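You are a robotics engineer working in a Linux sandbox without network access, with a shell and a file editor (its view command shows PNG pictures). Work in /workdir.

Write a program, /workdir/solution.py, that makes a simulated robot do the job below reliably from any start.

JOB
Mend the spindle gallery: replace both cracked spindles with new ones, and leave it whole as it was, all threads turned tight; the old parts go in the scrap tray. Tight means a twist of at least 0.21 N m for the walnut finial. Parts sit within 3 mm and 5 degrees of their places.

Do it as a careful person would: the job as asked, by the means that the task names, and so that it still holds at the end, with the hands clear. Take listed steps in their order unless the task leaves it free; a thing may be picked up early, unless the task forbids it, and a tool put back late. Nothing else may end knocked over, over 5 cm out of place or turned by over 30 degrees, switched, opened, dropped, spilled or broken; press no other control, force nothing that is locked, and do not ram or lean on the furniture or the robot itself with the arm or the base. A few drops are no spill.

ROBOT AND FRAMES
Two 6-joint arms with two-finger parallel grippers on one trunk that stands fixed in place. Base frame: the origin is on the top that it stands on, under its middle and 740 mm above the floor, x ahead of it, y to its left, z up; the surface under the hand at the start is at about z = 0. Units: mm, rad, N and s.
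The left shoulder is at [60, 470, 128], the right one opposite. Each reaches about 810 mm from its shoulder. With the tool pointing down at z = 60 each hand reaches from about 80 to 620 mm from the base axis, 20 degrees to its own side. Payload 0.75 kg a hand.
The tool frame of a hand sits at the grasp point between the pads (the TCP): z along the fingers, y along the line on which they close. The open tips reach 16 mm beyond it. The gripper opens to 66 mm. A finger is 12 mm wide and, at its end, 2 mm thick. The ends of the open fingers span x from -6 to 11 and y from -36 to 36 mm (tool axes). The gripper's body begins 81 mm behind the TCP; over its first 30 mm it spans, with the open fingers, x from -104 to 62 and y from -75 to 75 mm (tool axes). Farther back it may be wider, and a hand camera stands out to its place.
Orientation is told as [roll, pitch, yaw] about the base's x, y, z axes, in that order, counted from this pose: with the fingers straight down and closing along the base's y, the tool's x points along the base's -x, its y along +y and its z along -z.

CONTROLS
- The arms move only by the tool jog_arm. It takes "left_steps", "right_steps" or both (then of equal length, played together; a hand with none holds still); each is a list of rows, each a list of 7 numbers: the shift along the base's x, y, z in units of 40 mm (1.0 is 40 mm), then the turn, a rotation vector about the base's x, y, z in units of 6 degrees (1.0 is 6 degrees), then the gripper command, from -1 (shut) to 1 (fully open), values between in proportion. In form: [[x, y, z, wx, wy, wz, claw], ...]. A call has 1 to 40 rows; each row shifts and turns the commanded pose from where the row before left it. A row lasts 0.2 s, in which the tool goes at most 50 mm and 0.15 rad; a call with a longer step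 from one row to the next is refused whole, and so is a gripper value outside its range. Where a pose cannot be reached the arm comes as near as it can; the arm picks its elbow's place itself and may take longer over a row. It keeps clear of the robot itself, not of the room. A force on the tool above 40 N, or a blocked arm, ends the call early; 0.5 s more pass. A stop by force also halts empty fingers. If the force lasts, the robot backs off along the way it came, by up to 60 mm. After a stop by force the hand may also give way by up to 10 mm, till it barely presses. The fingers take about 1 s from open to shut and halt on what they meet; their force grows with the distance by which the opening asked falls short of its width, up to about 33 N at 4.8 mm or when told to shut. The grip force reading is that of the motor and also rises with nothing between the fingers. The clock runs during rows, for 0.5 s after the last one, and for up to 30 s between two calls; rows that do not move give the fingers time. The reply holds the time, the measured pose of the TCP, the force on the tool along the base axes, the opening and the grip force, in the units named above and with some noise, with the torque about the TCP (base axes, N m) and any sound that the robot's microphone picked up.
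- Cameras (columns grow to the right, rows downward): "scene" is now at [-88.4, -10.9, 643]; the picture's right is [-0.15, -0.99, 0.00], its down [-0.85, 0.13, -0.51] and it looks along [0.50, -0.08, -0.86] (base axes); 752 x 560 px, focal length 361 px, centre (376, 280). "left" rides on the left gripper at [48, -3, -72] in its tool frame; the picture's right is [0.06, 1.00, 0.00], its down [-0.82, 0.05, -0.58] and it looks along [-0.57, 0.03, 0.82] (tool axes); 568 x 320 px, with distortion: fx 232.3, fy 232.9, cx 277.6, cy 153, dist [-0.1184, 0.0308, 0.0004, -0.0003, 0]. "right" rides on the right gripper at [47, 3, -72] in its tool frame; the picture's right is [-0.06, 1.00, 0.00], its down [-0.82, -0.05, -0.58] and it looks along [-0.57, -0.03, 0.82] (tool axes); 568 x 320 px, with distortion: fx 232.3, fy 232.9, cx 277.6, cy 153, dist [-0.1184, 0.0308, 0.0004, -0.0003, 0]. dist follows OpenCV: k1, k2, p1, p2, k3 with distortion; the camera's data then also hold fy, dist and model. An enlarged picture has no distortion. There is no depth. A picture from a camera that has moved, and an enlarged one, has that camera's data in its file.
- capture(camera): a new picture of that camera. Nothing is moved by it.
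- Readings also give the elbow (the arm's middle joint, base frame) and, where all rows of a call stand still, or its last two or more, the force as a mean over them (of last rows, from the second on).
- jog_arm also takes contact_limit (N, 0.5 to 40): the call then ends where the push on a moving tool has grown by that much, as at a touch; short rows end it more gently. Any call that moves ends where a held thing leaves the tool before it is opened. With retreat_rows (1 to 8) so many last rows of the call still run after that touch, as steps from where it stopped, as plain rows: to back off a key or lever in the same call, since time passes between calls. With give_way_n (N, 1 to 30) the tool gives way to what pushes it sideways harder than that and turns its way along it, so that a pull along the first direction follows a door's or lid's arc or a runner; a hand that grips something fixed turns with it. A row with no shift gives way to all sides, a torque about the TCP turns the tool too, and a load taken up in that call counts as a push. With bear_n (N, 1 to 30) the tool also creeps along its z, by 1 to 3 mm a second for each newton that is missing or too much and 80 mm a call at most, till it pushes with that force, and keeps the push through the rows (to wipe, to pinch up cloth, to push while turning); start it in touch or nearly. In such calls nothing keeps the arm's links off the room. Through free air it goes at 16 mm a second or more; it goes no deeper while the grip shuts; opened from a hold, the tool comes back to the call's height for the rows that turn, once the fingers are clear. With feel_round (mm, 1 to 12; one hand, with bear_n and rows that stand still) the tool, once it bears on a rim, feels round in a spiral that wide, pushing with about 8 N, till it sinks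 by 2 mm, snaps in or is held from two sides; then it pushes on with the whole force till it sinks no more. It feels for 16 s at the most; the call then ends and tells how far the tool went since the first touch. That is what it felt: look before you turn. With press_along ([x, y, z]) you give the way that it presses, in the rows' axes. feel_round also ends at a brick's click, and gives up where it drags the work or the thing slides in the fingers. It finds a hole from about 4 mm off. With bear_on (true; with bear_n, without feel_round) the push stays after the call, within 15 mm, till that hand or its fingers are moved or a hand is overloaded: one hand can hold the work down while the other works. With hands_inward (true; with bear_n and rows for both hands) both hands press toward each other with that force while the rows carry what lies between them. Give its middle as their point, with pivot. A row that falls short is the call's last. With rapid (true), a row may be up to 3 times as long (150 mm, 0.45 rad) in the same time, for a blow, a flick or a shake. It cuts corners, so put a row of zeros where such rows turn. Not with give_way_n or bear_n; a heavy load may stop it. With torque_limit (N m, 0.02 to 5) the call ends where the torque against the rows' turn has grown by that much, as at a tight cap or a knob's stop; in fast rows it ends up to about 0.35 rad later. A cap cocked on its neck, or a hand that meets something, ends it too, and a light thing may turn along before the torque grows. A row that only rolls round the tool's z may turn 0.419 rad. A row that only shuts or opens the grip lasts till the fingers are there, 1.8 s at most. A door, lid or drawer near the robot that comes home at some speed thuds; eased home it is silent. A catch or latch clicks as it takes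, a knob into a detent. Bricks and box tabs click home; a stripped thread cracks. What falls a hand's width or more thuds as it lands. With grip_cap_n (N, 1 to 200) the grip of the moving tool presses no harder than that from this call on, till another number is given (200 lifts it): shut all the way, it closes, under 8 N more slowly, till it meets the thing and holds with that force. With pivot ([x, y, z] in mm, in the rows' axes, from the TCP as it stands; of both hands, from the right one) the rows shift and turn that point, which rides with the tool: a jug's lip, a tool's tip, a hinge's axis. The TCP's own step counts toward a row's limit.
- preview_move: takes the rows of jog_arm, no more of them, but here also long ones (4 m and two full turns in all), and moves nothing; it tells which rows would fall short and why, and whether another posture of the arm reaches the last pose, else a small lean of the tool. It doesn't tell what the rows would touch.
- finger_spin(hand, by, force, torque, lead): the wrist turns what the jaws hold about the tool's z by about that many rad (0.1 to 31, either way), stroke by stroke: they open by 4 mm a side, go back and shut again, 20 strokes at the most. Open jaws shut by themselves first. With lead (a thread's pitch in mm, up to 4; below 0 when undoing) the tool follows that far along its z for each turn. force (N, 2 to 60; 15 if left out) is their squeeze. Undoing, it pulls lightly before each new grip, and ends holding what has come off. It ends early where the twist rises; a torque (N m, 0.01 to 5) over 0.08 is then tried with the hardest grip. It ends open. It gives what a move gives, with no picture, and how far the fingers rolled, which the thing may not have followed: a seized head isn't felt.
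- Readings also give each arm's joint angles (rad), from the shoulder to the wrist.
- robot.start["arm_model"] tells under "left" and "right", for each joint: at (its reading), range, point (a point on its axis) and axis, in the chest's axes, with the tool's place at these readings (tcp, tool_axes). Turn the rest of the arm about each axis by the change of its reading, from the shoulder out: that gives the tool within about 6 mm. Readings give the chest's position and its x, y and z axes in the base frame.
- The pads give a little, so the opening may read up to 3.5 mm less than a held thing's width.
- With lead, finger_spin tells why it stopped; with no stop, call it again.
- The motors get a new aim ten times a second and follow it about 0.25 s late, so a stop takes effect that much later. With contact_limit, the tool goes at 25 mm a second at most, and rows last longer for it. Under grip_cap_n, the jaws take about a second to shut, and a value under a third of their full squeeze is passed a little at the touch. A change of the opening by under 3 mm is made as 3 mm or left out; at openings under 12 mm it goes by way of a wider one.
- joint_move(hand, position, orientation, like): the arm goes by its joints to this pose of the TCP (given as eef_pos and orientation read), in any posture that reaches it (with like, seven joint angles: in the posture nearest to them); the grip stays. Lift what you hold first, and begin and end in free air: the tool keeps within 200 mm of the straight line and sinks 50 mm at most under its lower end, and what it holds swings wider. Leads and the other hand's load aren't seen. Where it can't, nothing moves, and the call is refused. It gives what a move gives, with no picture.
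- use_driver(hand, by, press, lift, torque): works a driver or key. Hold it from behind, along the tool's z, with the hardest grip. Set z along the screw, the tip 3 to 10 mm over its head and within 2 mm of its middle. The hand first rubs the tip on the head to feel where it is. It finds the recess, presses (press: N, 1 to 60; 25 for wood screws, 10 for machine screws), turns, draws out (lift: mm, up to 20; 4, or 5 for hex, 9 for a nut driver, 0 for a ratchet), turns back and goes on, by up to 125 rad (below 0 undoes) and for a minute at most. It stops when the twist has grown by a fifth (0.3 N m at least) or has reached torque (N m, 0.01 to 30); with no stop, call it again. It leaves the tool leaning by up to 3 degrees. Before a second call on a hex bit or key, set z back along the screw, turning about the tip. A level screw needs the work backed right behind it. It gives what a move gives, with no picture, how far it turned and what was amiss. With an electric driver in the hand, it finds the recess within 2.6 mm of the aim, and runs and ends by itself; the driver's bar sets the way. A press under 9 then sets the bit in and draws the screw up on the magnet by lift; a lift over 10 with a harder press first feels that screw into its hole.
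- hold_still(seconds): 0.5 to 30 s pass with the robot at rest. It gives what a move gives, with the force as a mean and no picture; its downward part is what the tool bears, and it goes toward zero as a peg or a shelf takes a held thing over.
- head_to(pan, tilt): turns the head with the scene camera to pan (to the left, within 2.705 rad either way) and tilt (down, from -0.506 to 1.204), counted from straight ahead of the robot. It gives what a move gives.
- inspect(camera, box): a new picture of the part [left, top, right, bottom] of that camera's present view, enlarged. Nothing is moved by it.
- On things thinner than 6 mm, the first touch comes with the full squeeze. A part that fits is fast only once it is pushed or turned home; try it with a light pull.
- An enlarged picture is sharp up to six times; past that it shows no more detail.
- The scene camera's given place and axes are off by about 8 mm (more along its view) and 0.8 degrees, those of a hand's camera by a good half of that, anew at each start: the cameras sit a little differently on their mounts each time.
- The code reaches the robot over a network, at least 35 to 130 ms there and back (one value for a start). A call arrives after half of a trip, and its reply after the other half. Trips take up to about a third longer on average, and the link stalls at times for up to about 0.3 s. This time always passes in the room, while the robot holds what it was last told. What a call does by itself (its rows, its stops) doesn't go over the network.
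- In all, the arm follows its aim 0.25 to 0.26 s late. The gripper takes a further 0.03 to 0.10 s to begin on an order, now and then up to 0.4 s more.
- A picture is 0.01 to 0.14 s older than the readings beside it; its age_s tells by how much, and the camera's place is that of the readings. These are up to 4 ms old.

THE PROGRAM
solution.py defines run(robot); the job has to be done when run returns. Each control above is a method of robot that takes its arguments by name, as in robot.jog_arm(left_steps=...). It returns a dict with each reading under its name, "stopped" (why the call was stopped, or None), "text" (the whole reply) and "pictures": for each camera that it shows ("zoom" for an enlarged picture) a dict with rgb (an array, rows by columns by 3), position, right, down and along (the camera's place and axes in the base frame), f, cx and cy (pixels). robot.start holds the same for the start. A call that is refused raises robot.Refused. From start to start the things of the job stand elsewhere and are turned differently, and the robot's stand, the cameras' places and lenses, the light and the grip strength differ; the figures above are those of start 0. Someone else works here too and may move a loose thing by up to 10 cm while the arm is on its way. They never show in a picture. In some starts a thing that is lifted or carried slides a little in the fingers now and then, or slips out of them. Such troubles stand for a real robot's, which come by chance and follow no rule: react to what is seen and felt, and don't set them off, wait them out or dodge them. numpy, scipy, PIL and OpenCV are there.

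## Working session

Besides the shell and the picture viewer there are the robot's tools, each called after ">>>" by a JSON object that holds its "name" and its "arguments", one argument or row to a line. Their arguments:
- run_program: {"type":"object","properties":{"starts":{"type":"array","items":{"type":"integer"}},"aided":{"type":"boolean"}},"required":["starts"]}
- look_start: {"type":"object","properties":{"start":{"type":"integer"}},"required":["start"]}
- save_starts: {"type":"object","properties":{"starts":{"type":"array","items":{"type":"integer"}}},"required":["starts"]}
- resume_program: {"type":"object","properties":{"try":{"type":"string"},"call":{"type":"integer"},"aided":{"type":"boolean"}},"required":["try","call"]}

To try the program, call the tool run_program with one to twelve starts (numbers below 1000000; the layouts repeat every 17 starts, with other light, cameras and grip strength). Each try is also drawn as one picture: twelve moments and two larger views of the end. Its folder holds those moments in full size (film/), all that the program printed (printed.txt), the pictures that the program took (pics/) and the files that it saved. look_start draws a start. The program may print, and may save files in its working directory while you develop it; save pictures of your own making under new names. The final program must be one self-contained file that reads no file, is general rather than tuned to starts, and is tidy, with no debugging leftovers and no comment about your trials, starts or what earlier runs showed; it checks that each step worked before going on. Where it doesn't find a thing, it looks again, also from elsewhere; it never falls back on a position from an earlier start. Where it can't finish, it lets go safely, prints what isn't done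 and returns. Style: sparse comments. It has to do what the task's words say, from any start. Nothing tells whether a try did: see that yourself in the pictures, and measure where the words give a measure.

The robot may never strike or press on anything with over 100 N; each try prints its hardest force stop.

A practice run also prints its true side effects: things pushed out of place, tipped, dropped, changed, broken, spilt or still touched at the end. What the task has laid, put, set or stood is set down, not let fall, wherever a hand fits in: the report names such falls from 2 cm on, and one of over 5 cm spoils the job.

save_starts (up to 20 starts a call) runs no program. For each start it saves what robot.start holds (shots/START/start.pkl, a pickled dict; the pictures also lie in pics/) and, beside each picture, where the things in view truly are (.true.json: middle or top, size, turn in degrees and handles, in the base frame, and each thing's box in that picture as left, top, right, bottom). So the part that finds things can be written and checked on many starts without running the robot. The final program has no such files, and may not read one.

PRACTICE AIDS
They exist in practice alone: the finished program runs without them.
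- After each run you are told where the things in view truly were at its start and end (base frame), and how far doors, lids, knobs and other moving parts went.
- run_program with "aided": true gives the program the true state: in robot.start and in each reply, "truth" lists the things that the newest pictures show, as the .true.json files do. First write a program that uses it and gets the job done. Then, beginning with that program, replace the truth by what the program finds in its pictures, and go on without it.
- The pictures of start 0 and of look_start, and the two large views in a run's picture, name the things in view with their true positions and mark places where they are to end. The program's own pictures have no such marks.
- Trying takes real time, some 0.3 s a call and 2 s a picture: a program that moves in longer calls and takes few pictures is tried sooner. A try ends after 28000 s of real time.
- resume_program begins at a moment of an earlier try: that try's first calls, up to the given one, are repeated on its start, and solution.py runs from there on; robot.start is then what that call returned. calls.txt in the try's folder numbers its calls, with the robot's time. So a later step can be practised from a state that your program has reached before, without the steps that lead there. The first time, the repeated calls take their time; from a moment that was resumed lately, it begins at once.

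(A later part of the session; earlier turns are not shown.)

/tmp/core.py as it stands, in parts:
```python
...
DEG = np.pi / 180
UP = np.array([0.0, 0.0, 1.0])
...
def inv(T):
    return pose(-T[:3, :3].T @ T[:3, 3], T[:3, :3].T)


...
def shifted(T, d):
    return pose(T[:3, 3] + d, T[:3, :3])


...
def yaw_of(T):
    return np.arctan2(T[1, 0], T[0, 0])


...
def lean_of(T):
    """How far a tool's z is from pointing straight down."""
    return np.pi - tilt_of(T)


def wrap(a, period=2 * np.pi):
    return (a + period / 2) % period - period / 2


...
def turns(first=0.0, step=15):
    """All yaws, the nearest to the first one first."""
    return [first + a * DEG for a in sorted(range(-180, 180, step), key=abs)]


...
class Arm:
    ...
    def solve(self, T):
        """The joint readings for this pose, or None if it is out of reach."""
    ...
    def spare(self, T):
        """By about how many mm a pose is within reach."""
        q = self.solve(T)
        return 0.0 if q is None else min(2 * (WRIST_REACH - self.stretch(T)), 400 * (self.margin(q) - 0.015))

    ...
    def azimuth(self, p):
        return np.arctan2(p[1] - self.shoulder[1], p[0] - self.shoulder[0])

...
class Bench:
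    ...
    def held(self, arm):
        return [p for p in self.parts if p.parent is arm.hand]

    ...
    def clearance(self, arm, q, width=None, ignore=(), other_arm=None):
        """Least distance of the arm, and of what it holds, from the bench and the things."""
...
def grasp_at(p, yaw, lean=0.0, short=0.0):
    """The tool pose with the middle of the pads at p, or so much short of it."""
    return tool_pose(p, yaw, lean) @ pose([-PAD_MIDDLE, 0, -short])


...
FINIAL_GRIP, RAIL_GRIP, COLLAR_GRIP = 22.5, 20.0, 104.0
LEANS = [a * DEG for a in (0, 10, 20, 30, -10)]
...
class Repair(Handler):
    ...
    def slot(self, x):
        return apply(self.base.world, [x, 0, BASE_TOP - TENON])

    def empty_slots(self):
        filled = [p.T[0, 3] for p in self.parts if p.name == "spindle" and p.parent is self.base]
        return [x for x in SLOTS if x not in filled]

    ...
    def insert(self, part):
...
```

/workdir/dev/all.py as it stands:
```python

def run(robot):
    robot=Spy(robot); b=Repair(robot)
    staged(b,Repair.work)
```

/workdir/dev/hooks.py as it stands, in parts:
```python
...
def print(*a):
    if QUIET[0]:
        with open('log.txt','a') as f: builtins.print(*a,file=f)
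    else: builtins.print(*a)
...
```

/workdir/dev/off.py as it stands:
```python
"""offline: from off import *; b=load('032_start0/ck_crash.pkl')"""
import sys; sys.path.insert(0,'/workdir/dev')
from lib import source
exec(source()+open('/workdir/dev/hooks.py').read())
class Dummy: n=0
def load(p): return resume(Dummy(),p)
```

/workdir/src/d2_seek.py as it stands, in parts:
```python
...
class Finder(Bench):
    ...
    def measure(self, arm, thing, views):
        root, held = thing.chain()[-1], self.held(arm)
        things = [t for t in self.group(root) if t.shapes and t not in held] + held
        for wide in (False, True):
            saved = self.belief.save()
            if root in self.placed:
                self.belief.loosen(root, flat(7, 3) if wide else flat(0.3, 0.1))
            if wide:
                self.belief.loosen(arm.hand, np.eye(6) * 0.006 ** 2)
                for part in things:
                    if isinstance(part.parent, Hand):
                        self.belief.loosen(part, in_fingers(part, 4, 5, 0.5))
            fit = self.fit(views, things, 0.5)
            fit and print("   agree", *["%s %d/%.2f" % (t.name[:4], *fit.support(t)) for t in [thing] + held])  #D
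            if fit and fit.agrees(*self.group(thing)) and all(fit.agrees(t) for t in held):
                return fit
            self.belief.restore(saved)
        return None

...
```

```bash
cd /workdir; cat > /tmp/t.py <<'E'
import sys,glob; sys.path.insert(0,'/workdir/dev')
import os; os.chdir('/workdir/dev')
from off import *
for run in ('053_start3001','053_start3003','053_start3010','053_start3009'):
  for f in sorted(glob.glob('/workdir/runs/%s/ck_*_insert.pkl'%run))[-1:]:
    b=load(f[14:]); arm=b.left; part=b.held(arm)[0]; x=b.empty_slots()[0]; p=b.slot(x)+UP*COLLAR_GRIP
    print(run,'held lean %.0f'%(lean_of(inv(part.T))/DEG),b.slot(x).round())
    for lean in LEANS[1:4]:
        r=[]
        for yaw in sorted(turns(arm.azimuth(p),10)[:13]):
            T=grasp_at(p,yaw,lean); sp=min(arm.spare(T),arm.spare(shifted(T,UP*30)))
            if sp>0: r.append('%.0f:%.0f/%.0f'%(wrap(yaw-yaw_of(b.base.T),np.pi)/DEG,sp,b.clearance(arm,arm.solve(T),36,[part])))
        print('  ',round(lean/DEG),*r)
E
python3 /tmp/t.py; grep "lower\|  home" runs/053_start30{01,03,09,10}/log.txt | cut -c10-130; grep "^STEP" runs/053_start3001/log.txt | tr '\n' ' ' | sed 's/STEP//g'
```

```text
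053_start3001 held lean 30 [343. -75.  20.]
   10
   20 -34:3/6 -24:9/7 -14:11/10 -4:9/15 6:3/15
   30 -64:5/-1 -54:31/-1 -44:52/3 -34:67/3 -24:77/0 -14:80/5 -4:72/6 6:60/7 16:48/4 26:31/0 36:5/3
053_start3003 held lean 0 [219.  40.  20.]
   10 -20:65/18 -10:62/22 0:59/26 10:55/22 20:50/18 30:45/15 40:40/11 50:35/6 60:30/3 70:25/2 80:21/4 -90:17/6 -80:15/4
   20 -20:93/16 -10:88/20 0:81/24 10:73/20 20:63/16 30:52/13 40:40/11 50:28/6 60:17/0 70:7/0
   30 -20:121/11 -10:115/15 0:105/20 10:92/15 20:76/11 30:59/10 40:40/9 50:21/4 60:3/0
053_start3010 held lean 0 [368.  26.  20.]
   10 12:48/21 22:56/18 32:64/15 42:70/10 52:75/6 62:78/3 72:79/2 82:78/4 -88:75/5 -78:70/4 -68:64/1 -58:56/4 -48:48/7
   20 12:81/19 22:100/15 32:116/13 42:129/10 52:139/5 62:145/0 72:147/1 82:140/4 -88:130/6 -78:122/3 -68:115/0 -58:100/1 -48:81/7
   30 12:114/14 22:142/11 32:167/10 42:188/8 52:179/3 62:164/0 72:149/0 82:134/4 -88:120/6 -78:107/2 -68:96/0 -58:87/0 -48:81/5
053_start3009 held lean 20 [280. -70.  20.]
   10
   20 -77:2/0 -67:21/0 -57:37/0 -47:50/2 -37:60/6 -27:64/7 -17:56/9 -7:47/14 3:38/15 13:31/11 23:24/7 33:18/6 43:2/4
   30 -77:35/-1 -67:63/-1 -57:89/-1 -47:95/1 -37:83/4 -27:69/0 -17:56/3 -7:42/9 3:28/5 13:17/6 23:6/0
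start3001/log.txt:   lower spindle 10.0 0 [ 0.17  0.31 12.87] [ 1.53 -1.35  9.86] tilt 0.3
start3001/log.txt:   lower spindle 10.0 1 [-0.44  0.14 12.15] [-0.41 -0.    6.45] tilt 0.4
start3001/log.txt:   home spindle [-0.33 -0.18  0.18] 0.10300207880589386
start3001/log.txt:   lower spindle 10.0 0 [ 0.57  1.13 13.55] [ 1.67 -1.63 10.32] tilt 0.6
start3001/log.txt:   lower spindle 10.0 1 [-1.1   1.31 12.78] [-0.13  0.01  3.03] tilt 0.3
start3001/log.txt:   home spindle [0.13 0.14 0.02] 0.08354347639429235
start3001/log.txt:   lower handrail 28.0 0 [ 0.21  0.44 30.77] [ 0.23  1.14 20.24] tilt 0.2
start3001/log.txt:   lower handrail 10.0 0 [-0.29  0.35 12.32] [-0.36 -0.21  3.99] tilt 0.1
start3001/log.txt:   home handrail [-0.38  0.39  0.1 ] 0.35118417636996696
start3001/log.txt:   lower finial 10.0 0 [ 0.21  0.17 11.84] [ 0.09 -0.58  5.5 ] tilt 0.3
start3003/log.txt:   lower spindle 10.0 0 [ 0.31  0.11 12.49] [0.6  0.22 3.49] tilt 0.3
start3003/log.txt:   home spindle [ 0.31  0.5  -1.2 ] 0.34819405731753394
start3003/log.txt:   lower spindle 10.0 0 [ 0.18  0.03 13.39] [-0.33 -0.16  6.41] tilt 0.4
start3003/log.txt:   home spindle [ 0.26  0.08 -0.73] 0.27733105025851357
start3003/log.txt:   lower handrail 28.0 0 [-0.11  0.41 30.27] [ 0.62  1.73 28.23] tilt 1.1
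start3003/log.txt:   lower handrail 28.0 1 [-0.23 -1.16 30.39] [ 0.64  0.24 22.42] tilt 0.1
start3003/log.txt:   lower handrail 10.0 0 [-0.04 -0.49 12.99] [-0.08 -0.42  5.71] tilt 0.1
start3003/log.txt:   home handrail [ 0.27 -0.1   0.15] 0.021389563236961416
start3003/log.txt:   lower finial 10.0 0 [-0.27  0.44 11.27] [ 0.2  -1.54  4.28] tilt 0.5
start3009/log.txt:   lower spindle 10.0 0 [ 0.37  0.15 11.66] [ 1.12 -1.35  9.93] tilt 0.9
start3009/log.txt:   lower spindle 10.0 1 [-0.4   1.16 12.13] [-0.42  0.01  5.05] tilt 0.3
start3009/log.txt:   home spindle [-0.09 -0.15  0.11] 0.05576194868272908
start3009/log.txt:   lower spindle 10.0 0 [-0.    0.27 12.08] [-0.    0.34  5.71] tilt 0.5
start3009/log.txt:   home spindle [ 0.19  0.18 -0.05] 0.6166655434872321
start3009/log.txt:   lower handrail 28.0 0 [-0.18 -0.02 30.28] [-0.35 -0.79 22.5 ] tilt 0.1
start3009/log.txt:   lower handrail 10.0 0 [ 0.12  0.58 13.02] [-0.46 -0.46  3.03] tilt 0.2
start3009/log.txt:   home handrail [ 0.12 -0.18  0.12] 0.39703574957271004
start3009/log.txt:   lower finial 10.0 0 [ 0.05 -0.15 12.04] [ 0.5  -0.9   4.75] tilt 0.8
start3010/log.txt:   lower spindle 10.0 0 [ 0.37  0.26 11.62] [ 0.3  -0.93  8.4 ] tilt 0.4
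start3010/log.txt:   lower spindle 10.0 1 [ 1.16  0.22 11.67] [0.94 0.01 8.23] tilt 0.5
start3010/log.txt:   lower spindle 10.0 2 [-1.22  0.37 12.08] [ 0.56 -0.02  7.91] tilt 0.1
start3010/log.txt:   home spindle [ 0.25 -0.12  0.68] 1.219604581873127
start3010/log.txt:   lower spindle 10.0 0 [-0.42  0.71  8.32] [-0.3  -0.12  1.05] tilt 0.4
start3010/log.txt:   home spindle [-0.03 -0.23 -0.15] 0.3251764085180498
start3010/log.txt:   lower handrail 28.0 0 [-0.91  0.39 30.46] [-0.02  0.23 21.6 ] tilt 0.1
start3010/log.txt:   lower handrail 10.0 0 [-0.01  0.56 11.8 ] [0.1  0.78 7.16] tilt 0.4
start3010/log.txt:   home handrail [ 0.27  0.23 -0.04] 0.14062925600506412
start3010/log.txt:   lower finial 10.0 0 [ 0.07 -0.09 11.33] [ 0.03 -1.41  4.21] tilt 1.0
 take_stock 0  survey 5  unscrew 10  set_finial_aside 104  take_rail 119  put_aside 131  find_cracked 146  pull 148  pass_on 162  scrap 176  pull 185  pass_on 201  scrap 216  take_spare 225  insert 236  take_spare 291  insert 302  take_rail 370  seat_rail 380  pick_up 417  start_thread 426  screw_down 443  check_result 537 
```

```bash
cd /workdir; sed -i 's/flat(7, 3) if wide else flat(0.3, 0.1)/flat(4, 2) if wide else flat(0.3, 0.1)/' src/d2_seek.py; sed -i "s/^def run(robot):\$/_say=say\ndef say(*a):\n    if a[0] in('TROUBLE','GIVING UP','FAILED','LOST'): builtins.print(' '.join(str(x) for x in a)[:110])\n    print(*a)\ndef run(robot):/" dev/all.py; cat dev/all.py; python3 dev/mk.py dev/hooks.py dev/all.py; rm -rf runs/0[0-2]*/pics runs/03[0-8]*/pics
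```

```text
_say=say
def say(*a):
    if a[0] in('TROUBLE','GIVING UP','FAILED','LOST'): builtins.print(' '.join(str(x) for x in a)[:110])
    print(*a)
def run(robot):
    robot=Spy(robot); b=Repair(robot)
    staged(b,Repair.work)
```

>>> {"name": "run_program", "arguments": {
  "starts": [3002,3012,3013,3014,3015,3016,3017,3018]
}}

```text
start 3002: the program ran to its end; ended at 998 s after 451 calls; force stops 0; side effects: none; picture: runs/054_start3002/film.png
truly, at the start (base frame, mm): oak rail base middle [278.0, -22.0, 77.0], turned -111.0 degrees; oak spindle middle [322.0, 96.0, 78.0], turned -111.0 degrees; oak spindle middle [130.0, 240.0, 70.0], turned -76.0 degrees; oak spindle middle [293.0, 18.0, 78.0], turned -111.0 degrees; oak spindle middle [142.0, 191.0, 70.0], turned -76.0 degrees; oak spindle middle [249.0, -100.0, 78.0], turned -111.0 degrees; oak spindle middle [234.0, -140.0, 78.0], turned -111.0 degrees; oak handrail middle [278.0, -22.0, 135.0], turned -111.0 degrees; walnut finial middle [278.0, -22.0, 161.0], turned -111.0 degrees; cracked spindle middle [308.0, 57.0, 78.0], turned -111.0 degrees; cracked spindle middle [264.0, -61.0, 78.0], turned -111.0 degrees; scrap tray top [194.0, -283.0, 4.0], turned -106.0 degrees; spindle holder middle [203.0, 233.0, 11.0], turned -76.0 degrees; leaflet middle [502.0, 106.0, 133.0], turned -93.0 degrees; scrap tray middle [194.0, -283.0, 15.0], turned -106.0 degrees
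truly, at the end (base frame, mm): oak rail base middle [280.0, -13.0, 77.0], turned -109.0 degrees; oak spindle middle [322.0, 106.0, 78.0], turned -110.0 degrees; oak spindle middle [308.0, 67.0, 78.0], turned -73.0 degrees; oak spindle middle [294.0, 27.0, 78.0], turned -110.0 degrees; oak spindle middle [266.0, -52.0, 78.0], turned -98.0 degrees; oak spindle middle [252.0, -92.0, 78.0], turned -110.0 degrees; oak spindle middle [238.0, -131.0, 78.0], turned -109.0 degrees; oak handrail middle [280.0, -12.0, 135.0], turned -109.0 degrees; walnut finial middle [280.0, -13.0, 161.0], turned 176.0 degrees; cracked spindle middle [200.0, -268.0, 13.0], turned 75.0 degrees; cracked spindle middle [189.0, -301.0, 13.0], turned -106.0 degrees; scrap tray top [194.0, -283.0, 4.0], turned -106.0 degrees; walnut brace middle [295.0, 575.0, 18.0], turned -90.0 degrees; walnut brace middle [333.0, 575.0, 18.0], turned -90.0 degrees; walnut brace middle [257.0, 575.0, 18.0], turned -90.0 degrees; walnut brace middle [371.0, 575.0, 18.0], turned -90.0 degrees

start 3012: the program ran to its end; ended at 997 s after 440 calls; force stops 0; side effects: none; picture: runs/054_start3012/film.png
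truly, at the start (base frame, mm): oak rail base middle [284.0, 63.0, 77.0], turned -62.0 degrees; oak spindle middle [226.0, 174.0, 78.0], turned -62.0 degrees; oak spindle middle [134.0, 346.0, 70.0], turned -82.0 degrees; oak spindle middle [265.0, 100.0, 78.0], turned -62.0 degrees; oak spindle middle [140.0, 296.0, 70.0], turned -82.0 degrees; oak spindle middle [323.0, -12.0, 78.0], turned -62.0 degrees; oak spindle middle [343.0, -49.0, 78.0], turned -62.0 degrees; oak handrail middle [284.0, 63.0, 135.0], turned -62.0 degrees; walnut finial middle [284.0, 63.0, 161.0], turned -62.0 degrees; cracked spindle middle [245.0, 137.0, 78.0], turned -62.0 degrees; cracked spindle middle [304.0, 26.0, 78.0], turned -62.0 degrees; scrap tray top [228.0, -263.0, 4.0], turned -112.0 degrees; spindle holder middle [206.0, 330.0, 11.0], turned -82.0 degrees; scrap tray middle [228.0, -263.0, 15.0], turned -112.0 degrees; leaflet middle [525.0, -5.0, 133.0], turned -88.0 degrees; walnut brace middle [271.0, 625.0, 18.0], turned -90.0 degrees
truly, at the end (base frame, mm): oak rail base middle [281.0, 75.0, 77.0], turned 103.0 degrees; oak spindle middle [309.0, -48.0, 78.0], turned 103.0 degrees; oak spindle middle [272.0, 116.0, 78.0], turned -163.0 degrees; oak spindle middle [290.0, 34.0, 78.0], turned 102.0 degrees; oak spindle middle [300.0, -7.0, 78.0], turned 87.0 degrees; oak spindle middle [263.0, 157.0, 78.0], turned 102.0 degrees; oak spindle middle [253.0, 198.0, 78.0], turned 102.0 degrees; oak handrail middle [281.0, 75.0, 135.0], turned 103.0 degrees; walnut finial middle [281.0, 75.0, 161.0], turned 92.0 degrees; cracked spindle middle [236.0, -244.0, 13.0], turned -112.0 degrees; cracked spindle middle [221.0, -282.0, 13.0], turned -112.0 degrees; scrap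 tray top [228.0, -263.0, 4.0], turned -112.0 degrees; spindle holder middle [206.0, 330.0, 11.0], turned -82.0 degrees; walnut brace middle [271.0, 625.0, 18.0], turned -90.0 degrees; walnut brace middle [233.0, 625.0, 18.0], turned -90.0 degrees; scrap tray middle [228.0, -263.0, 15.0], turned -112.0 degrees
TROUBLE 348 start_thread the gallery is not where it was

start 3013: the program ran to its end; ended at 1025 s after 460 calls; force stops 0; side effects: none; picture: runs/054_start3013/film.png
truly, at the start (base frame, mm): oak rail base middle [196.0, 45.0, 77.0], turned -78.0 degrees; oak spindle middle [170.0, 168.0, 78.0], turned -78.0 degrees; oak spindle middle [141.0, 349.0, 70.0], turned -82.0 degrees; oak spindle middle [187.0, 86.0, 78.0], turned -78.0 degrees; oak spindle middle [147.0, 299.0, 70.0], turned -82.0 degrees; oak spindle middle [214.0, -37.0, 78.0], turned -78.0 degrees; oak spindle middle [223.0, -78.0, 78.0], turned -78.0 degrees; oak handrail middle [196.0, 45.0, 135.0], turned -78.0 degrees; walnut finial middle [196.0, 45.0, 161.0], turned -78.0 degrees; cracked spindle middle [178.0, 127.0, 78.0], turned -78.0 degrees; cracked spindle middle [205.0, 4.0, 78.0], turned -78.0 degrees; scrap tray top [157.0, -280.0, 4.0], turned -128.0 degrees; spindle holder middle [212.0, 333.0, 11.0], turned -82.0 degrees; walnut brace middle [321.0, 575.0, 18.0], turned -90.0 degrees; walnut brace middle [283.0, 575.0, 18.0], turned -90.0 degrees; walnut brace middle [245.0, 575.0, 18.0], turned -90.0 degrees
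truly, at the end (base frame, mm): oak rail base middle [185.0, 56.0, 77.0], turned -81.0 degrees; oak spindle middle [165.0, 180.0, 78.0], turned -81.0 degrees; oak spindle middle [192.0, 15.0, 78.0], turned 8.0 degrees; oak spindle middle [178.0, 98.0, 78.0], turned -81.0 degrees; oak spindle middle [172.0, 139.0, 78.0], turned -81.0 degrees; oak spindle middle [199.0, -27.0, 78.0], turned -81.0 degrees; oak spindle middle [205.0, -68.0, 78.0], turned -81.0 degrees; oak handrail middle [185.0, 56.0, 135.0], turned -81.0 degrees; walnut finial middle [185.0, 56.0, 161.0], turned 10.0 degrees; cracked spindle middle [141.0, -300.0, 13.0], turned -127.0 degrees; cracked spindle middle [170.0, -262.0, 13.0], turned -128.0 degrees; scrap tray top [157.0, -280.0, 4.0], turned -128.0 degrees; walnut brace middle [321.0, 575.0, 18.0], turned -90.0 degrees; walnut brace middle [283.0, 575.0, 18.0], turned -90.0 degrees; spindle holder middle [212.0, 334.0, 11.0], turned -83.0 degrees; walnut brace middle [245.0, 575.0, 18.0], turned -90.0 degrees

start 3014: the program ran to its end; ended at 980 s after 472 calls; force stops 0; side effects: none; picture: runs/054_start3014/film.png
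truly, at the start (base frame, mm): oak rail base middle [353.0, 62.0, 77.0], turned -54.0 degrees; oak spindle middle [278.0, 164.0, 78.0], turned -54.0 degrees; oak spindle middle [276.0, 348.0, 70.0], turned -94.0 degrees; oak spindle middle [328.0, 96.0, 78.0], turned -54.0 degrees; oak spindle middle [273.0, 298.0, 70.0], turned -94.0 degrees; oak spindle middle [403.0, -5.0, 78.0], turned -54.0 degrees; oak spindle middle [428.0, -39.0, 78.0], turned -54.0 degrees; oak handrail middle [353.0, 62.0, 135.0], turned -54.0 degrees; walnut finial middle [353.0, 62.0, 161.0], turned -54.0 degrees; cracked spindle middle [303.0, 130.0, 78.0], turned -54.0 degrees; cracked spindle middle [378.0, 28.0, 78.0], turned -54.0 degrees; scrap tray top [218.0, -298.0, 4.0], turned -106.0 degrees; spindle holder middle [343.0, 318.0, 11.0], turned -94.0 degrees; scrap tray middle [218.0, -298.0, 15.0], turned -106.0 degrees; leaflet middle [614.0, 58.0, 133.0], turned -89.0 degrees; walnut brace middle [333.0, 575.0, 18.0], turned -90.0 degrees
truly, at the end (base frame, mm): oak rail base middle [357.0, 77.0, 77.0], turned -53.0 degrees; oak spindle middle [282.0, 178.0, 78.0], turned -53.0 degrees; oak spindle middle [382.0, 43.0, 78.0], turned -160.0 degrees; oak spindle middle [331.0, 110.0, 78.0], turned -54.0 degrees; oak spindle middle [307.0, 144.0, 78.0], turned -159.0 degrees; oak spindle middle [407.0, 9.0, 78.0], turned -54.0 degrees; oak spindle middle [432.0, -25.0, 78.0], turned -53.0 degrees; oak handrail middle [357.0, 76.0, 135.0], turned -53.0 degrees; walnut finial middle [357.0, 77.0, 161.0], turned 80.0 degrees; cracked spindle middle [223.0, -278.0, 13.0], turned -106.0 degrees; cracked spindle middle [212.0, -316.0, 13.0], turned -106.0 degrees; scrap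 tray top [218.0, -298.0, 4.0], turned -106.0 degrees; spindle holder middle [343.0, 318.0, 11.0], turned -94.0 degrees; walnut brace middle [333.0, 575.0, 18.0], turned -90.0 degrees; walnut brace middle [295.0, 575.0, 18.0], turned -90.0 degrees; walnut brace middle [371.0, 575.0, 18.0], turned -90.0 degrees

start 3015: the program ran to its end; ended at 1119 s after 545 calls; force stops 0; side effects: none; picture: runs/054_start3015/film.png
truly, at the start (base frame, mm): oak rail base middle [241.0, -19.0, 77.0], turned -57.0 degrees; oak spindle middle [172.0, 87.0, 78.0], turned -57.0 degrees; oak spindle middle [164.0, 265.0, 70.0], turned -67.0 degrees; oak spindle middle [218.0, 16.0, 78.0], turned -57.0 degrees; oak spindle middle [184.0, 219.0, 70.0], turned -67.0 degrees; oak spindle middle [287.0, -89.0, 78.0], turned -57.0 degrees; oak spindle middle [311.0, -124.0, 78.0], turned -57.0 degrees; oak handrail middle [241.0, -19.0, 135.0], turned -57.0 degrees; walnut finial middle [241.0, -19.0, 161.0], turned -57.0 degrees; cracked spindle middle [195.0, 51.0, 78.0], turned -57.0 degrees; cracked spindle middle [264.0, -54.0, 78.0], turned -57.0 degrees; scrap tray top [215.0, -306.0, 4.0], turned -79.0 degrees; spindle holder middle [237.0, 270.0, 11.0], turned -67.0 degrees; leaflet middle [575.0, 121.0, 133.0], turned -102.0 degrees; scrap tray middle [215.0, -306.0, 15.0], turned -79.0 degrees
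truly, at the end (base frame, mm): oak rail base middle [238.0, -28.0, 77.0], turned -60.0 degrees; oak spindle middle [175.0, 81.0, 78.0], turned -60.0 degrees; oak spindle middle [259.0, -64.0, 78.0], turned -64.0 degrees; oak spindle middle [217.0, 9.0, 78.0], turned -60.0 degrees; oak spindle middle [196.0, 45.0, 78.0], turned -81.0 degrees; oak spindle middle [280.0, -101.0, 78.0], turned -60.0 degrees; oak spindle middle [300.0, -137.0, 78.0], turned -60.0 degrees; oak handrail middle [238.0, -28.0, 135.0], turned -60.0 degrees; walnut finial middle [238.0, -28.0, 161.0], turned -46.0 degrees; cracked spindle middle [221.0, -331.0, 13.0], turned -79.0 degrees; cracked spindle middle [211.0, -292.0, 13.0], turned -79.0 degrees; scrap tray top [216.0, -312.0, 4.0], turned -79.0 degrees; walnut brace middle [333.0, 575.0, 18.0], turned -90.0 degrees; walnut brace middle [295.0, 575.0, 18.0], turned -90.0 degrees; walnut brace middle [371.0, 575.0, 18.0], turned -90.0 degrees; walnut brace middle [257.0, 575.0, 18.0], turned -90.0 degrees

start 3016: the program ran to its end; ended at 1035 s after 479 calls; force stops 0; side effects: none; picture: runs/054_start3016/film.png
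truly, at the start (base frame, mm): oak rail base middle [375.0, 41.0, 77.0], turned -120.0 degrees; oak spindle middle [437.0, 150.0, 78.0], turned -120.0 degrees; oak spindle middle [197.0, 309.0, 70.0], turned -54.0 degrees; oak spindle middle [396.0, 77.0, 78.0], turned -120.0 degrees; oak spindle middle [227.0, 269.0, 70.0], turned -54.0 degrees; oak spindle middle [333.0, -32.0, 78.0], turned -120.0 degrees; oak spindle middle [313.0, -69.0, 78.0], turned -120.0 degrees; oak handrail middle [375.0, 41.0, 135.0], turned -120.0 degrees; walnut finial middle [375.0, 41.0, 161.0], turned -120.0 degrees; cracked spindle middle [416.0, 114.0, 78.0], turned -120.0 degrees; cracked spindle middle [354.0, 4.0, 78.0], turned -120.0 degrees; scrap tray top [291.0, -245.0, 4.0], turned 53.0 degrees; spindle holder middle [268.0, 330.0, 11.0], turned -54.0 degrees; scrap tray middle [291.0, -245.0, 15.0], turned 53.0 degrees; leaflet middle [617.0, 8.0, 133.0], turned -87.0 degrees
truly, at the end (base frame, mm): oak rail base middle [373.0, 47.0, 77.0], turned -119.0 degrees; oak spindle middle [435.0, 156.0, 78.0], turned -120.0 degrees; oak spindle middle [352.0, 10.0, 78.0], turned -86.0 degrees; oak spindle middle [394.0, 83.0, 78.0], turned -120.0 degrees; oak spindle middle [414.0, 120.0, 78.0], turned -81.0 degrees; oak spindle middle [332.0, -27.0, 78.0], turned -120.0 degrees; oak spindle middle [311.0, -63.0, 78.0], turned -119.0 degrees; oak handrail middle [373.0, 47.0, 135.0], turned -120.0 degrees; walnut finial middle [373.0, 47.0, 161.0], turned 165.0 degrees; cracked spindle middle [307.0, -224.0, 13.0], turned 52.0 degrees; cracked spindle middle [274.0, -266.0, 13.0], turned 53.0 degrees; scrap tray top [291.0, -245.0, 4.0], turned 53.0 degrees; spindle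 holder middle [268.0, 330.0, 11.0], turned -54.0 degrees; walnut brace middle [333.0, 575.0, 18.0], turned -90.0 degrees; walnut brace middle [295.0, 575.0, 18.0], turned -90.0 degrees; walnut brace middle [371.0, 575.0, 18.0], turned -90.0 degrees

start 3017: the program ran to its end; ended at 2478 s after 1379 calls; force stops 1, the hardest at 46 N; side effects: none; picture: runs/054_start3017/film.png
truly, at the start (base frame, mm): oak rail base middle [305.0, 18.0, 77.0], turned -107.0 degrees; oak spindle middle [343.0, 138.0, 78.0], turned -107.0 degrees; oak spindle middle [337.0, 361.0, 70.0], turned -122.0 degrees; oak spindle middle [318.0, 58.0, 78.0], turned -107.0 degrees; oak spindle middle [311.0, 318.0, 70.0], turned -122.0 degrees; oak spindle middle [280.0, -62.0, 78.0], turned -107.0 degrees; oak spindle middle [268.0, -102.0, 78.0], turned -107.0 degrees; oak handrail middle [305.0, 18.0, 135.0], turned -107.0 degrees; walnut finial middle [305.0, 18.0, 161.0], turned -107.0 degrees; cracked spindle middle [330.0, 98.0, 78.0], turned -107.0 degrees; cracked spindle middle [293.0, -22.0, 78.0], turned -107.0 degrees; scrap tray top [317.0, -309.0, 4.0], turned -116.0 degrees; spindle holder middle [382.0, 303.0, 11.0], turned -122.0 degrees; scrap tray middle [317.0, -309.0, 15.0], turned -116.0 degrees; leaflet middle [626.0, -54.0, 133.0], turned -89.0 degrees
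truly, at the end (base frame, mm): oak rail base middle [302.0, 134.0, 77.0], turned -106.0 degrees; oak spindle middle [337.0, 256.0, 78.0], turned -109.0 degrees; oak spindle middle [291.0, 94.0, 78.0], turned -165.0 degrees; oak spindle middle [314.0, 175.0, 78.0], turned -107.0 degrees; oak spindle middle [326.0, 215.0, 78.0], turned -163.0 degrees; oak spindle middle [279.0, 54.0, 78.0], turned -104.0 degrees; oak spindle middle [380.0, 91.0, 9.0], turned -58.0 degrees; oak handrail middle [167.0, 110.0, 9.0], turned -99.0 degrees; walnut finial middle [512.0, 396.0, 17.0], turned 123.0 degrees; cracked spindle middle [331.0, -284.0, 13.0], turned 64.0 degrees; cracked spindle middle [307.0, -332.0, 13.0], turned 64.0 degrees; scrap tray top [317.0, -309.0, 4.0], turned -116.0 degrees; walnut brace middle [333.0, 575.0, 18.0], turned -90.0 degrees; walnut brace middle [295.0, 575.0, 18.0], turned -90.0 degrees; walnut brace middle [371.0, 575.0, 18.0], turned -90.0 degrees; scrap tray middle [317.0, -309.0, 15.0], turned -116.0 degrees
TROUBLE 434 seat_rail the handrail does not go in
TROUBLE 550 seat_rail the handrail does not go in
TROUBLE 686 seat_rail the handrail does not go in
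TROUBLE 835 seat_rail the handrail does not go in
TROUBLE 924 seat_rail the handrail does not go in
TROUBLE 1119 seat_rail the gallery is not where it was
TROUBLE 1125 put_aside the left hand has no room or no reach there
TROUBLE 1272 seat_rail the handrail does not go in
TROUBLE 1364 seat_rail the gallery is not where it was
GIVING UP ['handrail not on the gallery', 'finial not screwed tight']

start 3018: the program ran to its end; ended at 2513 s after 1369 calls; force stops 0; side effects: none; picture: runs/054_start3018/film.png
truly, at the start (base frame, mm): oak rail base middle [322.0, -38.0, 77.0], turned -50.0 degrees; oak spindle middle [241.0, 59.0, 78.0], turned -50.0 degrees; oak spindle middle [242.0, 259.0, 70.0], turned -107.0 degrees; oak spindle middle [295.0, -5.0, 78.0], turned -50.0 degrees; oak spindle middle [227.0, 212.0, 70.0], turned -107.0 degrees; oak spindle middle [376.0, -102.0, 78.0], turned -50.0 degrees; oak spindle middle [402.0, -135.0, 78.0], turned -50.0 degrees; oak handrail middle [322.0, -38.0, 135.0], turned -50.0 degrees; walnut finial middle [322.0, -38.0, 161.0], turned -50.0 degrees; cracked spindle middle [268.0, 27.0, 78.0], turned -50.0 degrees; cracked spindle middle [349.0, -70.0, 78.0], turned -50.0 degrees; scrap tray top [218.0, -316.0, 4.0], turned -123.0 degrees; spindle holder middle [300.0, 215.0, 11.0], turned -107.0 degrees; scrap tray middle [218.0, -316.0, 15.0], turned -123.0 degrees; leaflet middle [612.0, -28.0, 133.0], turned -95.0 degrees
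truly, at the end (base frame, mm): oak rail base middle [339.0, -102.0, 77.0], turned -49.0 degrees; oak spindle middle [257.0, -7.0, 78.0], turned -50.0 degrees; oak spindle middle [367.0, -134.0, 78.0], turned -86.0 degrees; oak spindle middle [312.0, -70.0, 78.0], turned -50.0 degrees; oak spindle middle [285.0, -39.0, 78.0], turned -110.0 degrees; oak spindle middle [394.0, -166.0, 78.0], turned -49.0 degrees; oak spindle middle [422.0, -198.0, 78.0], turned -49.0 degrees; oak handrail middle [440.0, -363.0, 9.0], turned 59.0 degrees; walnut finial middle [185.0, -113.0, 17.0], turned 78.0 degrees; cracked spindle middle [227.0, -298.0, 13.0], turned -123.0 degrees; cracked spindle middle [202.0, -330.0, 13.0], turned 57.0 degrees; scrap tray top [218.0, -316.0, 4.0], turned -123.0 degrees; walnut brace middle [333.0, 475.0, 18.0], turned -90.0 degrees; walnut brace middle [295.0, 475.0, 18.0], turned -90.0 degrees; walnut brace middle [371.0, 475.0, 18.0], turned -90.0 degrees; walnut brace middle [257.0, 475.0, 18.0], turned -90.0 degrees
TROUBLE 527 seat_rail the gallery is not where it was
TROUBLE 651 seat_rail the handrail does not go in
TROUBLE 760 seat_rail the handrail does not go in
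TROUBLE 834 seat_rail the handrail does not go in
TROUBLE 932 seat_rail the handrail does not go in
TROUBLE 1030 seat_rail the handrail does not go in
TROUBLE 1109 seat_rail the handrail does not go in
TROUBLE 1241 seat_rail the handrail does not go in
TROUBLE 1351 seat_rail the handrail does not go in
GIVING UP ['handrail not on the gallery', 'finial not screwed tight']
```

```bash
cd /workdir; g(){ grep -v "File\|\^\^\|Traceback\|CHECKPOINT\|TRUE\|agree\|^$\|~~~\|^    " runs/$1/log.txt; }; g 054_start3012 | awk '/STEP start_thread/{p=1} /STEP screw_down/{p=0} p' | cut -c1-190 | head -24; for s in 3017 3018; do echo ==== $s; g 054_start$s | awk '/STEP take_rail [23]/{p=1} p' | cut -c1-130 | head -22; done
```

```text
STEP start_thread 319
  fit 85 ['left '] finial 52/0.96 gallery 29/0.85 handrai 55/0.98 spindle 0/0.00 z 1.3
   held finial 0.7 [ 0.35 -0.01 22.69]
  fit 86 ['left '] finial 53/0.98 gallery 17/1.00 handrai 76/0.99 spindle 0/0.00 z 0.9
  fit 87 ['left '] finial 52/1.00 gallery 17/1.00 handrai 75/0.99 spindle 0/0.00 z 0.4
  fit 88 ['left '] finial 51/0.98 gallery 17/1.00 handrai 80/1.00 spindle 0/0.00 z 0.6
 #342 jog_arm {'torque_limit': 0.2} [282.2  64.1 171.9] F[-2.3  1.5  5.8] M[0.23 0.22 0.02] w31.3 g33 t771 | None | []
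  fit 89 ['left '] finial 51/0.98 gallery 0/0.00 handrai 84/0.98 spindle 0/0.00 z 0.3
   lower finial 10.0 0 [-0.28 -0.37 12.39] [-3.1  -1.18  9.41] tilt 1.6
 #344 jog_arm {'torque_limit': 0.3} [284.   64.3 168.8] F[-0.3  2.2  1.8] M[ 0.   -0.09 -0.28] w31.6 g33 t777 | None | []
  fit 90 ['left '] finial 32/0.60 gallery 0/0.00 handrai 5/0.06 spindle 0/0.00 z 0.4
  fit 91 ['left '] finial 54/0.98 gallery 3/0.75 handrai 16/0.20 spindle 0/0.00 z 1.7
start_thread: the gallery is not where it was
TROUBLE 348 start_thread the gallery is not where it was
<run_path>.Trouble: the gallery is not where it was
STEP take_stock 348
  fit 92 ['scene'] gallery 52/0.42 handrai 33/0.27 spindle 115/0.53 z 2.6
  fit 93 ['scene'] gallery 119/0.96 handrai 113/0.97 spindle 191/0.87 z 3.7
  fit 94 ['scene'] gallery 119/0.96 handrai 113/0.97 spindle 192/0.88 z 0.0
   located gallery [282.95  64.43   0.  ] [281.55  65.33   0.  ] -62 -76
  fit 95 ['scene'] holder 152/0.99 z 0.4
  fit 96 ['scene'] scrap t 108/0.98 spindle 134/0.96 z 0.2
  fit 97 ['scene'] leaflet 233/0.92 z 0.8
  fit 98 ['left ', 'scenez'] finial 105/0.97 z 1.4
==== 3017
STEP take_rail 326
  fit 78 ['left '] handrai 116/1.00 z 0.6
  fit 79 ['left '] handrai 68/0.40 z 1.6
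  fit 80 ['left '] handrai 142/0.84 z 0.6
  fit 81 ['left '] handrai 201/0.84 z 0.6
   miss [ 1.19 -0.78  0.97] [ 0.2  -0.06  0.97]
   held handrail 0.2 [-1.89  0.38 20.88]
STEP seat_rail 339
  fit 82 ['left '] gallery 80/0.78 handrai 177/0.82 spindle 80/0.91 z 1.5
   held handrail 2.7 [-1.74  0.07 21.37]
  fit 83 ['left ', 'scenez'] gallery 371/0.85 handrai 365/0.74 spindle 1014/0.96 z 0.4
  fit 84 ['left ', 'scenez'] gallery 366/0.85 handrai 345/0.74 spindle 992/0.95 z 0.2
   lower handrail 28.0 0 [ 0.42 -0.25 30.49] [ 0.55 -0.81 28.25] tilt 1.0
  fit 85 ['left ', 'scenez'] gallery 366/0.85 handrai 367/0.75 spindle 993/0.95 z 0.5
  fit 86 ['left ', 'scenez'] gallery 375/0.86 handrai 365/0.74 spindle 1017/0.95 z 0.3
  fit 87 ['left ', 'scenez'] gallery 371/0.86 handrai 354/0.75 spindle 993/0.94 z 0.2
   lower handrail 28.0 1 [ 1.01 -0.45 30.64] [ 1.51 -0.84 28.05] tilt 0.7
  fit 88 ['left ', 'scenez'] gallery 368/0.86 handrai 363/0.75 spindle 983/0.95 z 0.5
  fit 89 ['left ', 'scenez'] gallery 367/0.87 handrai 353/0.74 spindle 949/0.95 z 0.3
   lower handrail 28.0 2 [-0.71  0.8  30.13] [-0.9   0.98 27.93] tilt 0.7
  fit 90 ['left ', 'scenez'] gallery 368/0.85 handrai 364/0.74 spindle 1002/0.95 z 0.6
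  fit 91 ['left ', 'scenez'] gallery 367/0.85 handrai 368/0.76 spindle 978/0.94 z 0.7
==== 3018
STEP take_rail 327
  fit 83 ['right'] handrai 115/0.98 z 0.9
  fit 84 ['right'] handrai 9/0.05 z 0.2
  fit 85 ['right'] handrai 139/0.84 z 2.7
  fit 86 ['right'] handrai 205/0.87 z 0.6
   miss [0.21 2.04 0.66] [ 0.07 -0.22  0.76]
  fit 87 ['right'] handrai 197/0.84 z 0.5
   miss [ 0.14 -0.21  0.71] [ 0.14 -0.21  0.71]
   held handrail 0.1 [-2.71  0.06 20.81]
STEP seat_rail 339
  fit 88 ['right'] gallery 89/0.88 handrai 175/0.83 spindle 88/0.93 z 1.5
   held handrail 0.0 [-2.41 -0.23 20.91]
  fit 89 ['right', 'scenez'] gallery 239/0.84 handrai 261/0.80 spindle 563/0.95 z 0.9
  fit 90 ['right', 'scenez'] gallery 235/0.85 handrai 261/0.80 spindle 535/0.95 z 0.6
   lower handrail 28.0 0 [-0.2   0.04 29.56] [ 0.16  0.93 27.52] tilt 1.0
  fit 91 ['right', 'scenez'] gallery 241/0.85 handrai 258/0.79 spindle 578/0.96 z 0.3
  fit 92 ['right', 'scenez'] gallery 233/0.85 handrai 259/0.79 spindle 511/0.96 z 0.1
   lower handrail 28.0 1 [ 1.44 -0.24 29.76] [ 1.01 -0.22 21.23] tilt 0.1
  fit 93 ['right', 'scenez'] gallery 218/0.87 handrai 258/0.80 spindle 454/0.94 z 0.4
  fit 94 ['right', 'scenez'] gallery 221/0.86 handrai 257/0.80 spindle 482/0.96 z 0.4
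  fit 95 ['right', 'scenez'] gallery 217/0.85 handrai 258/0.80 spindle 468/0.94 z 0.5
  fit 96 ['right', 'scenez'] gallery 211/0.86 handrai 197/0.61 spindle 445/0.95 z 2.6
```

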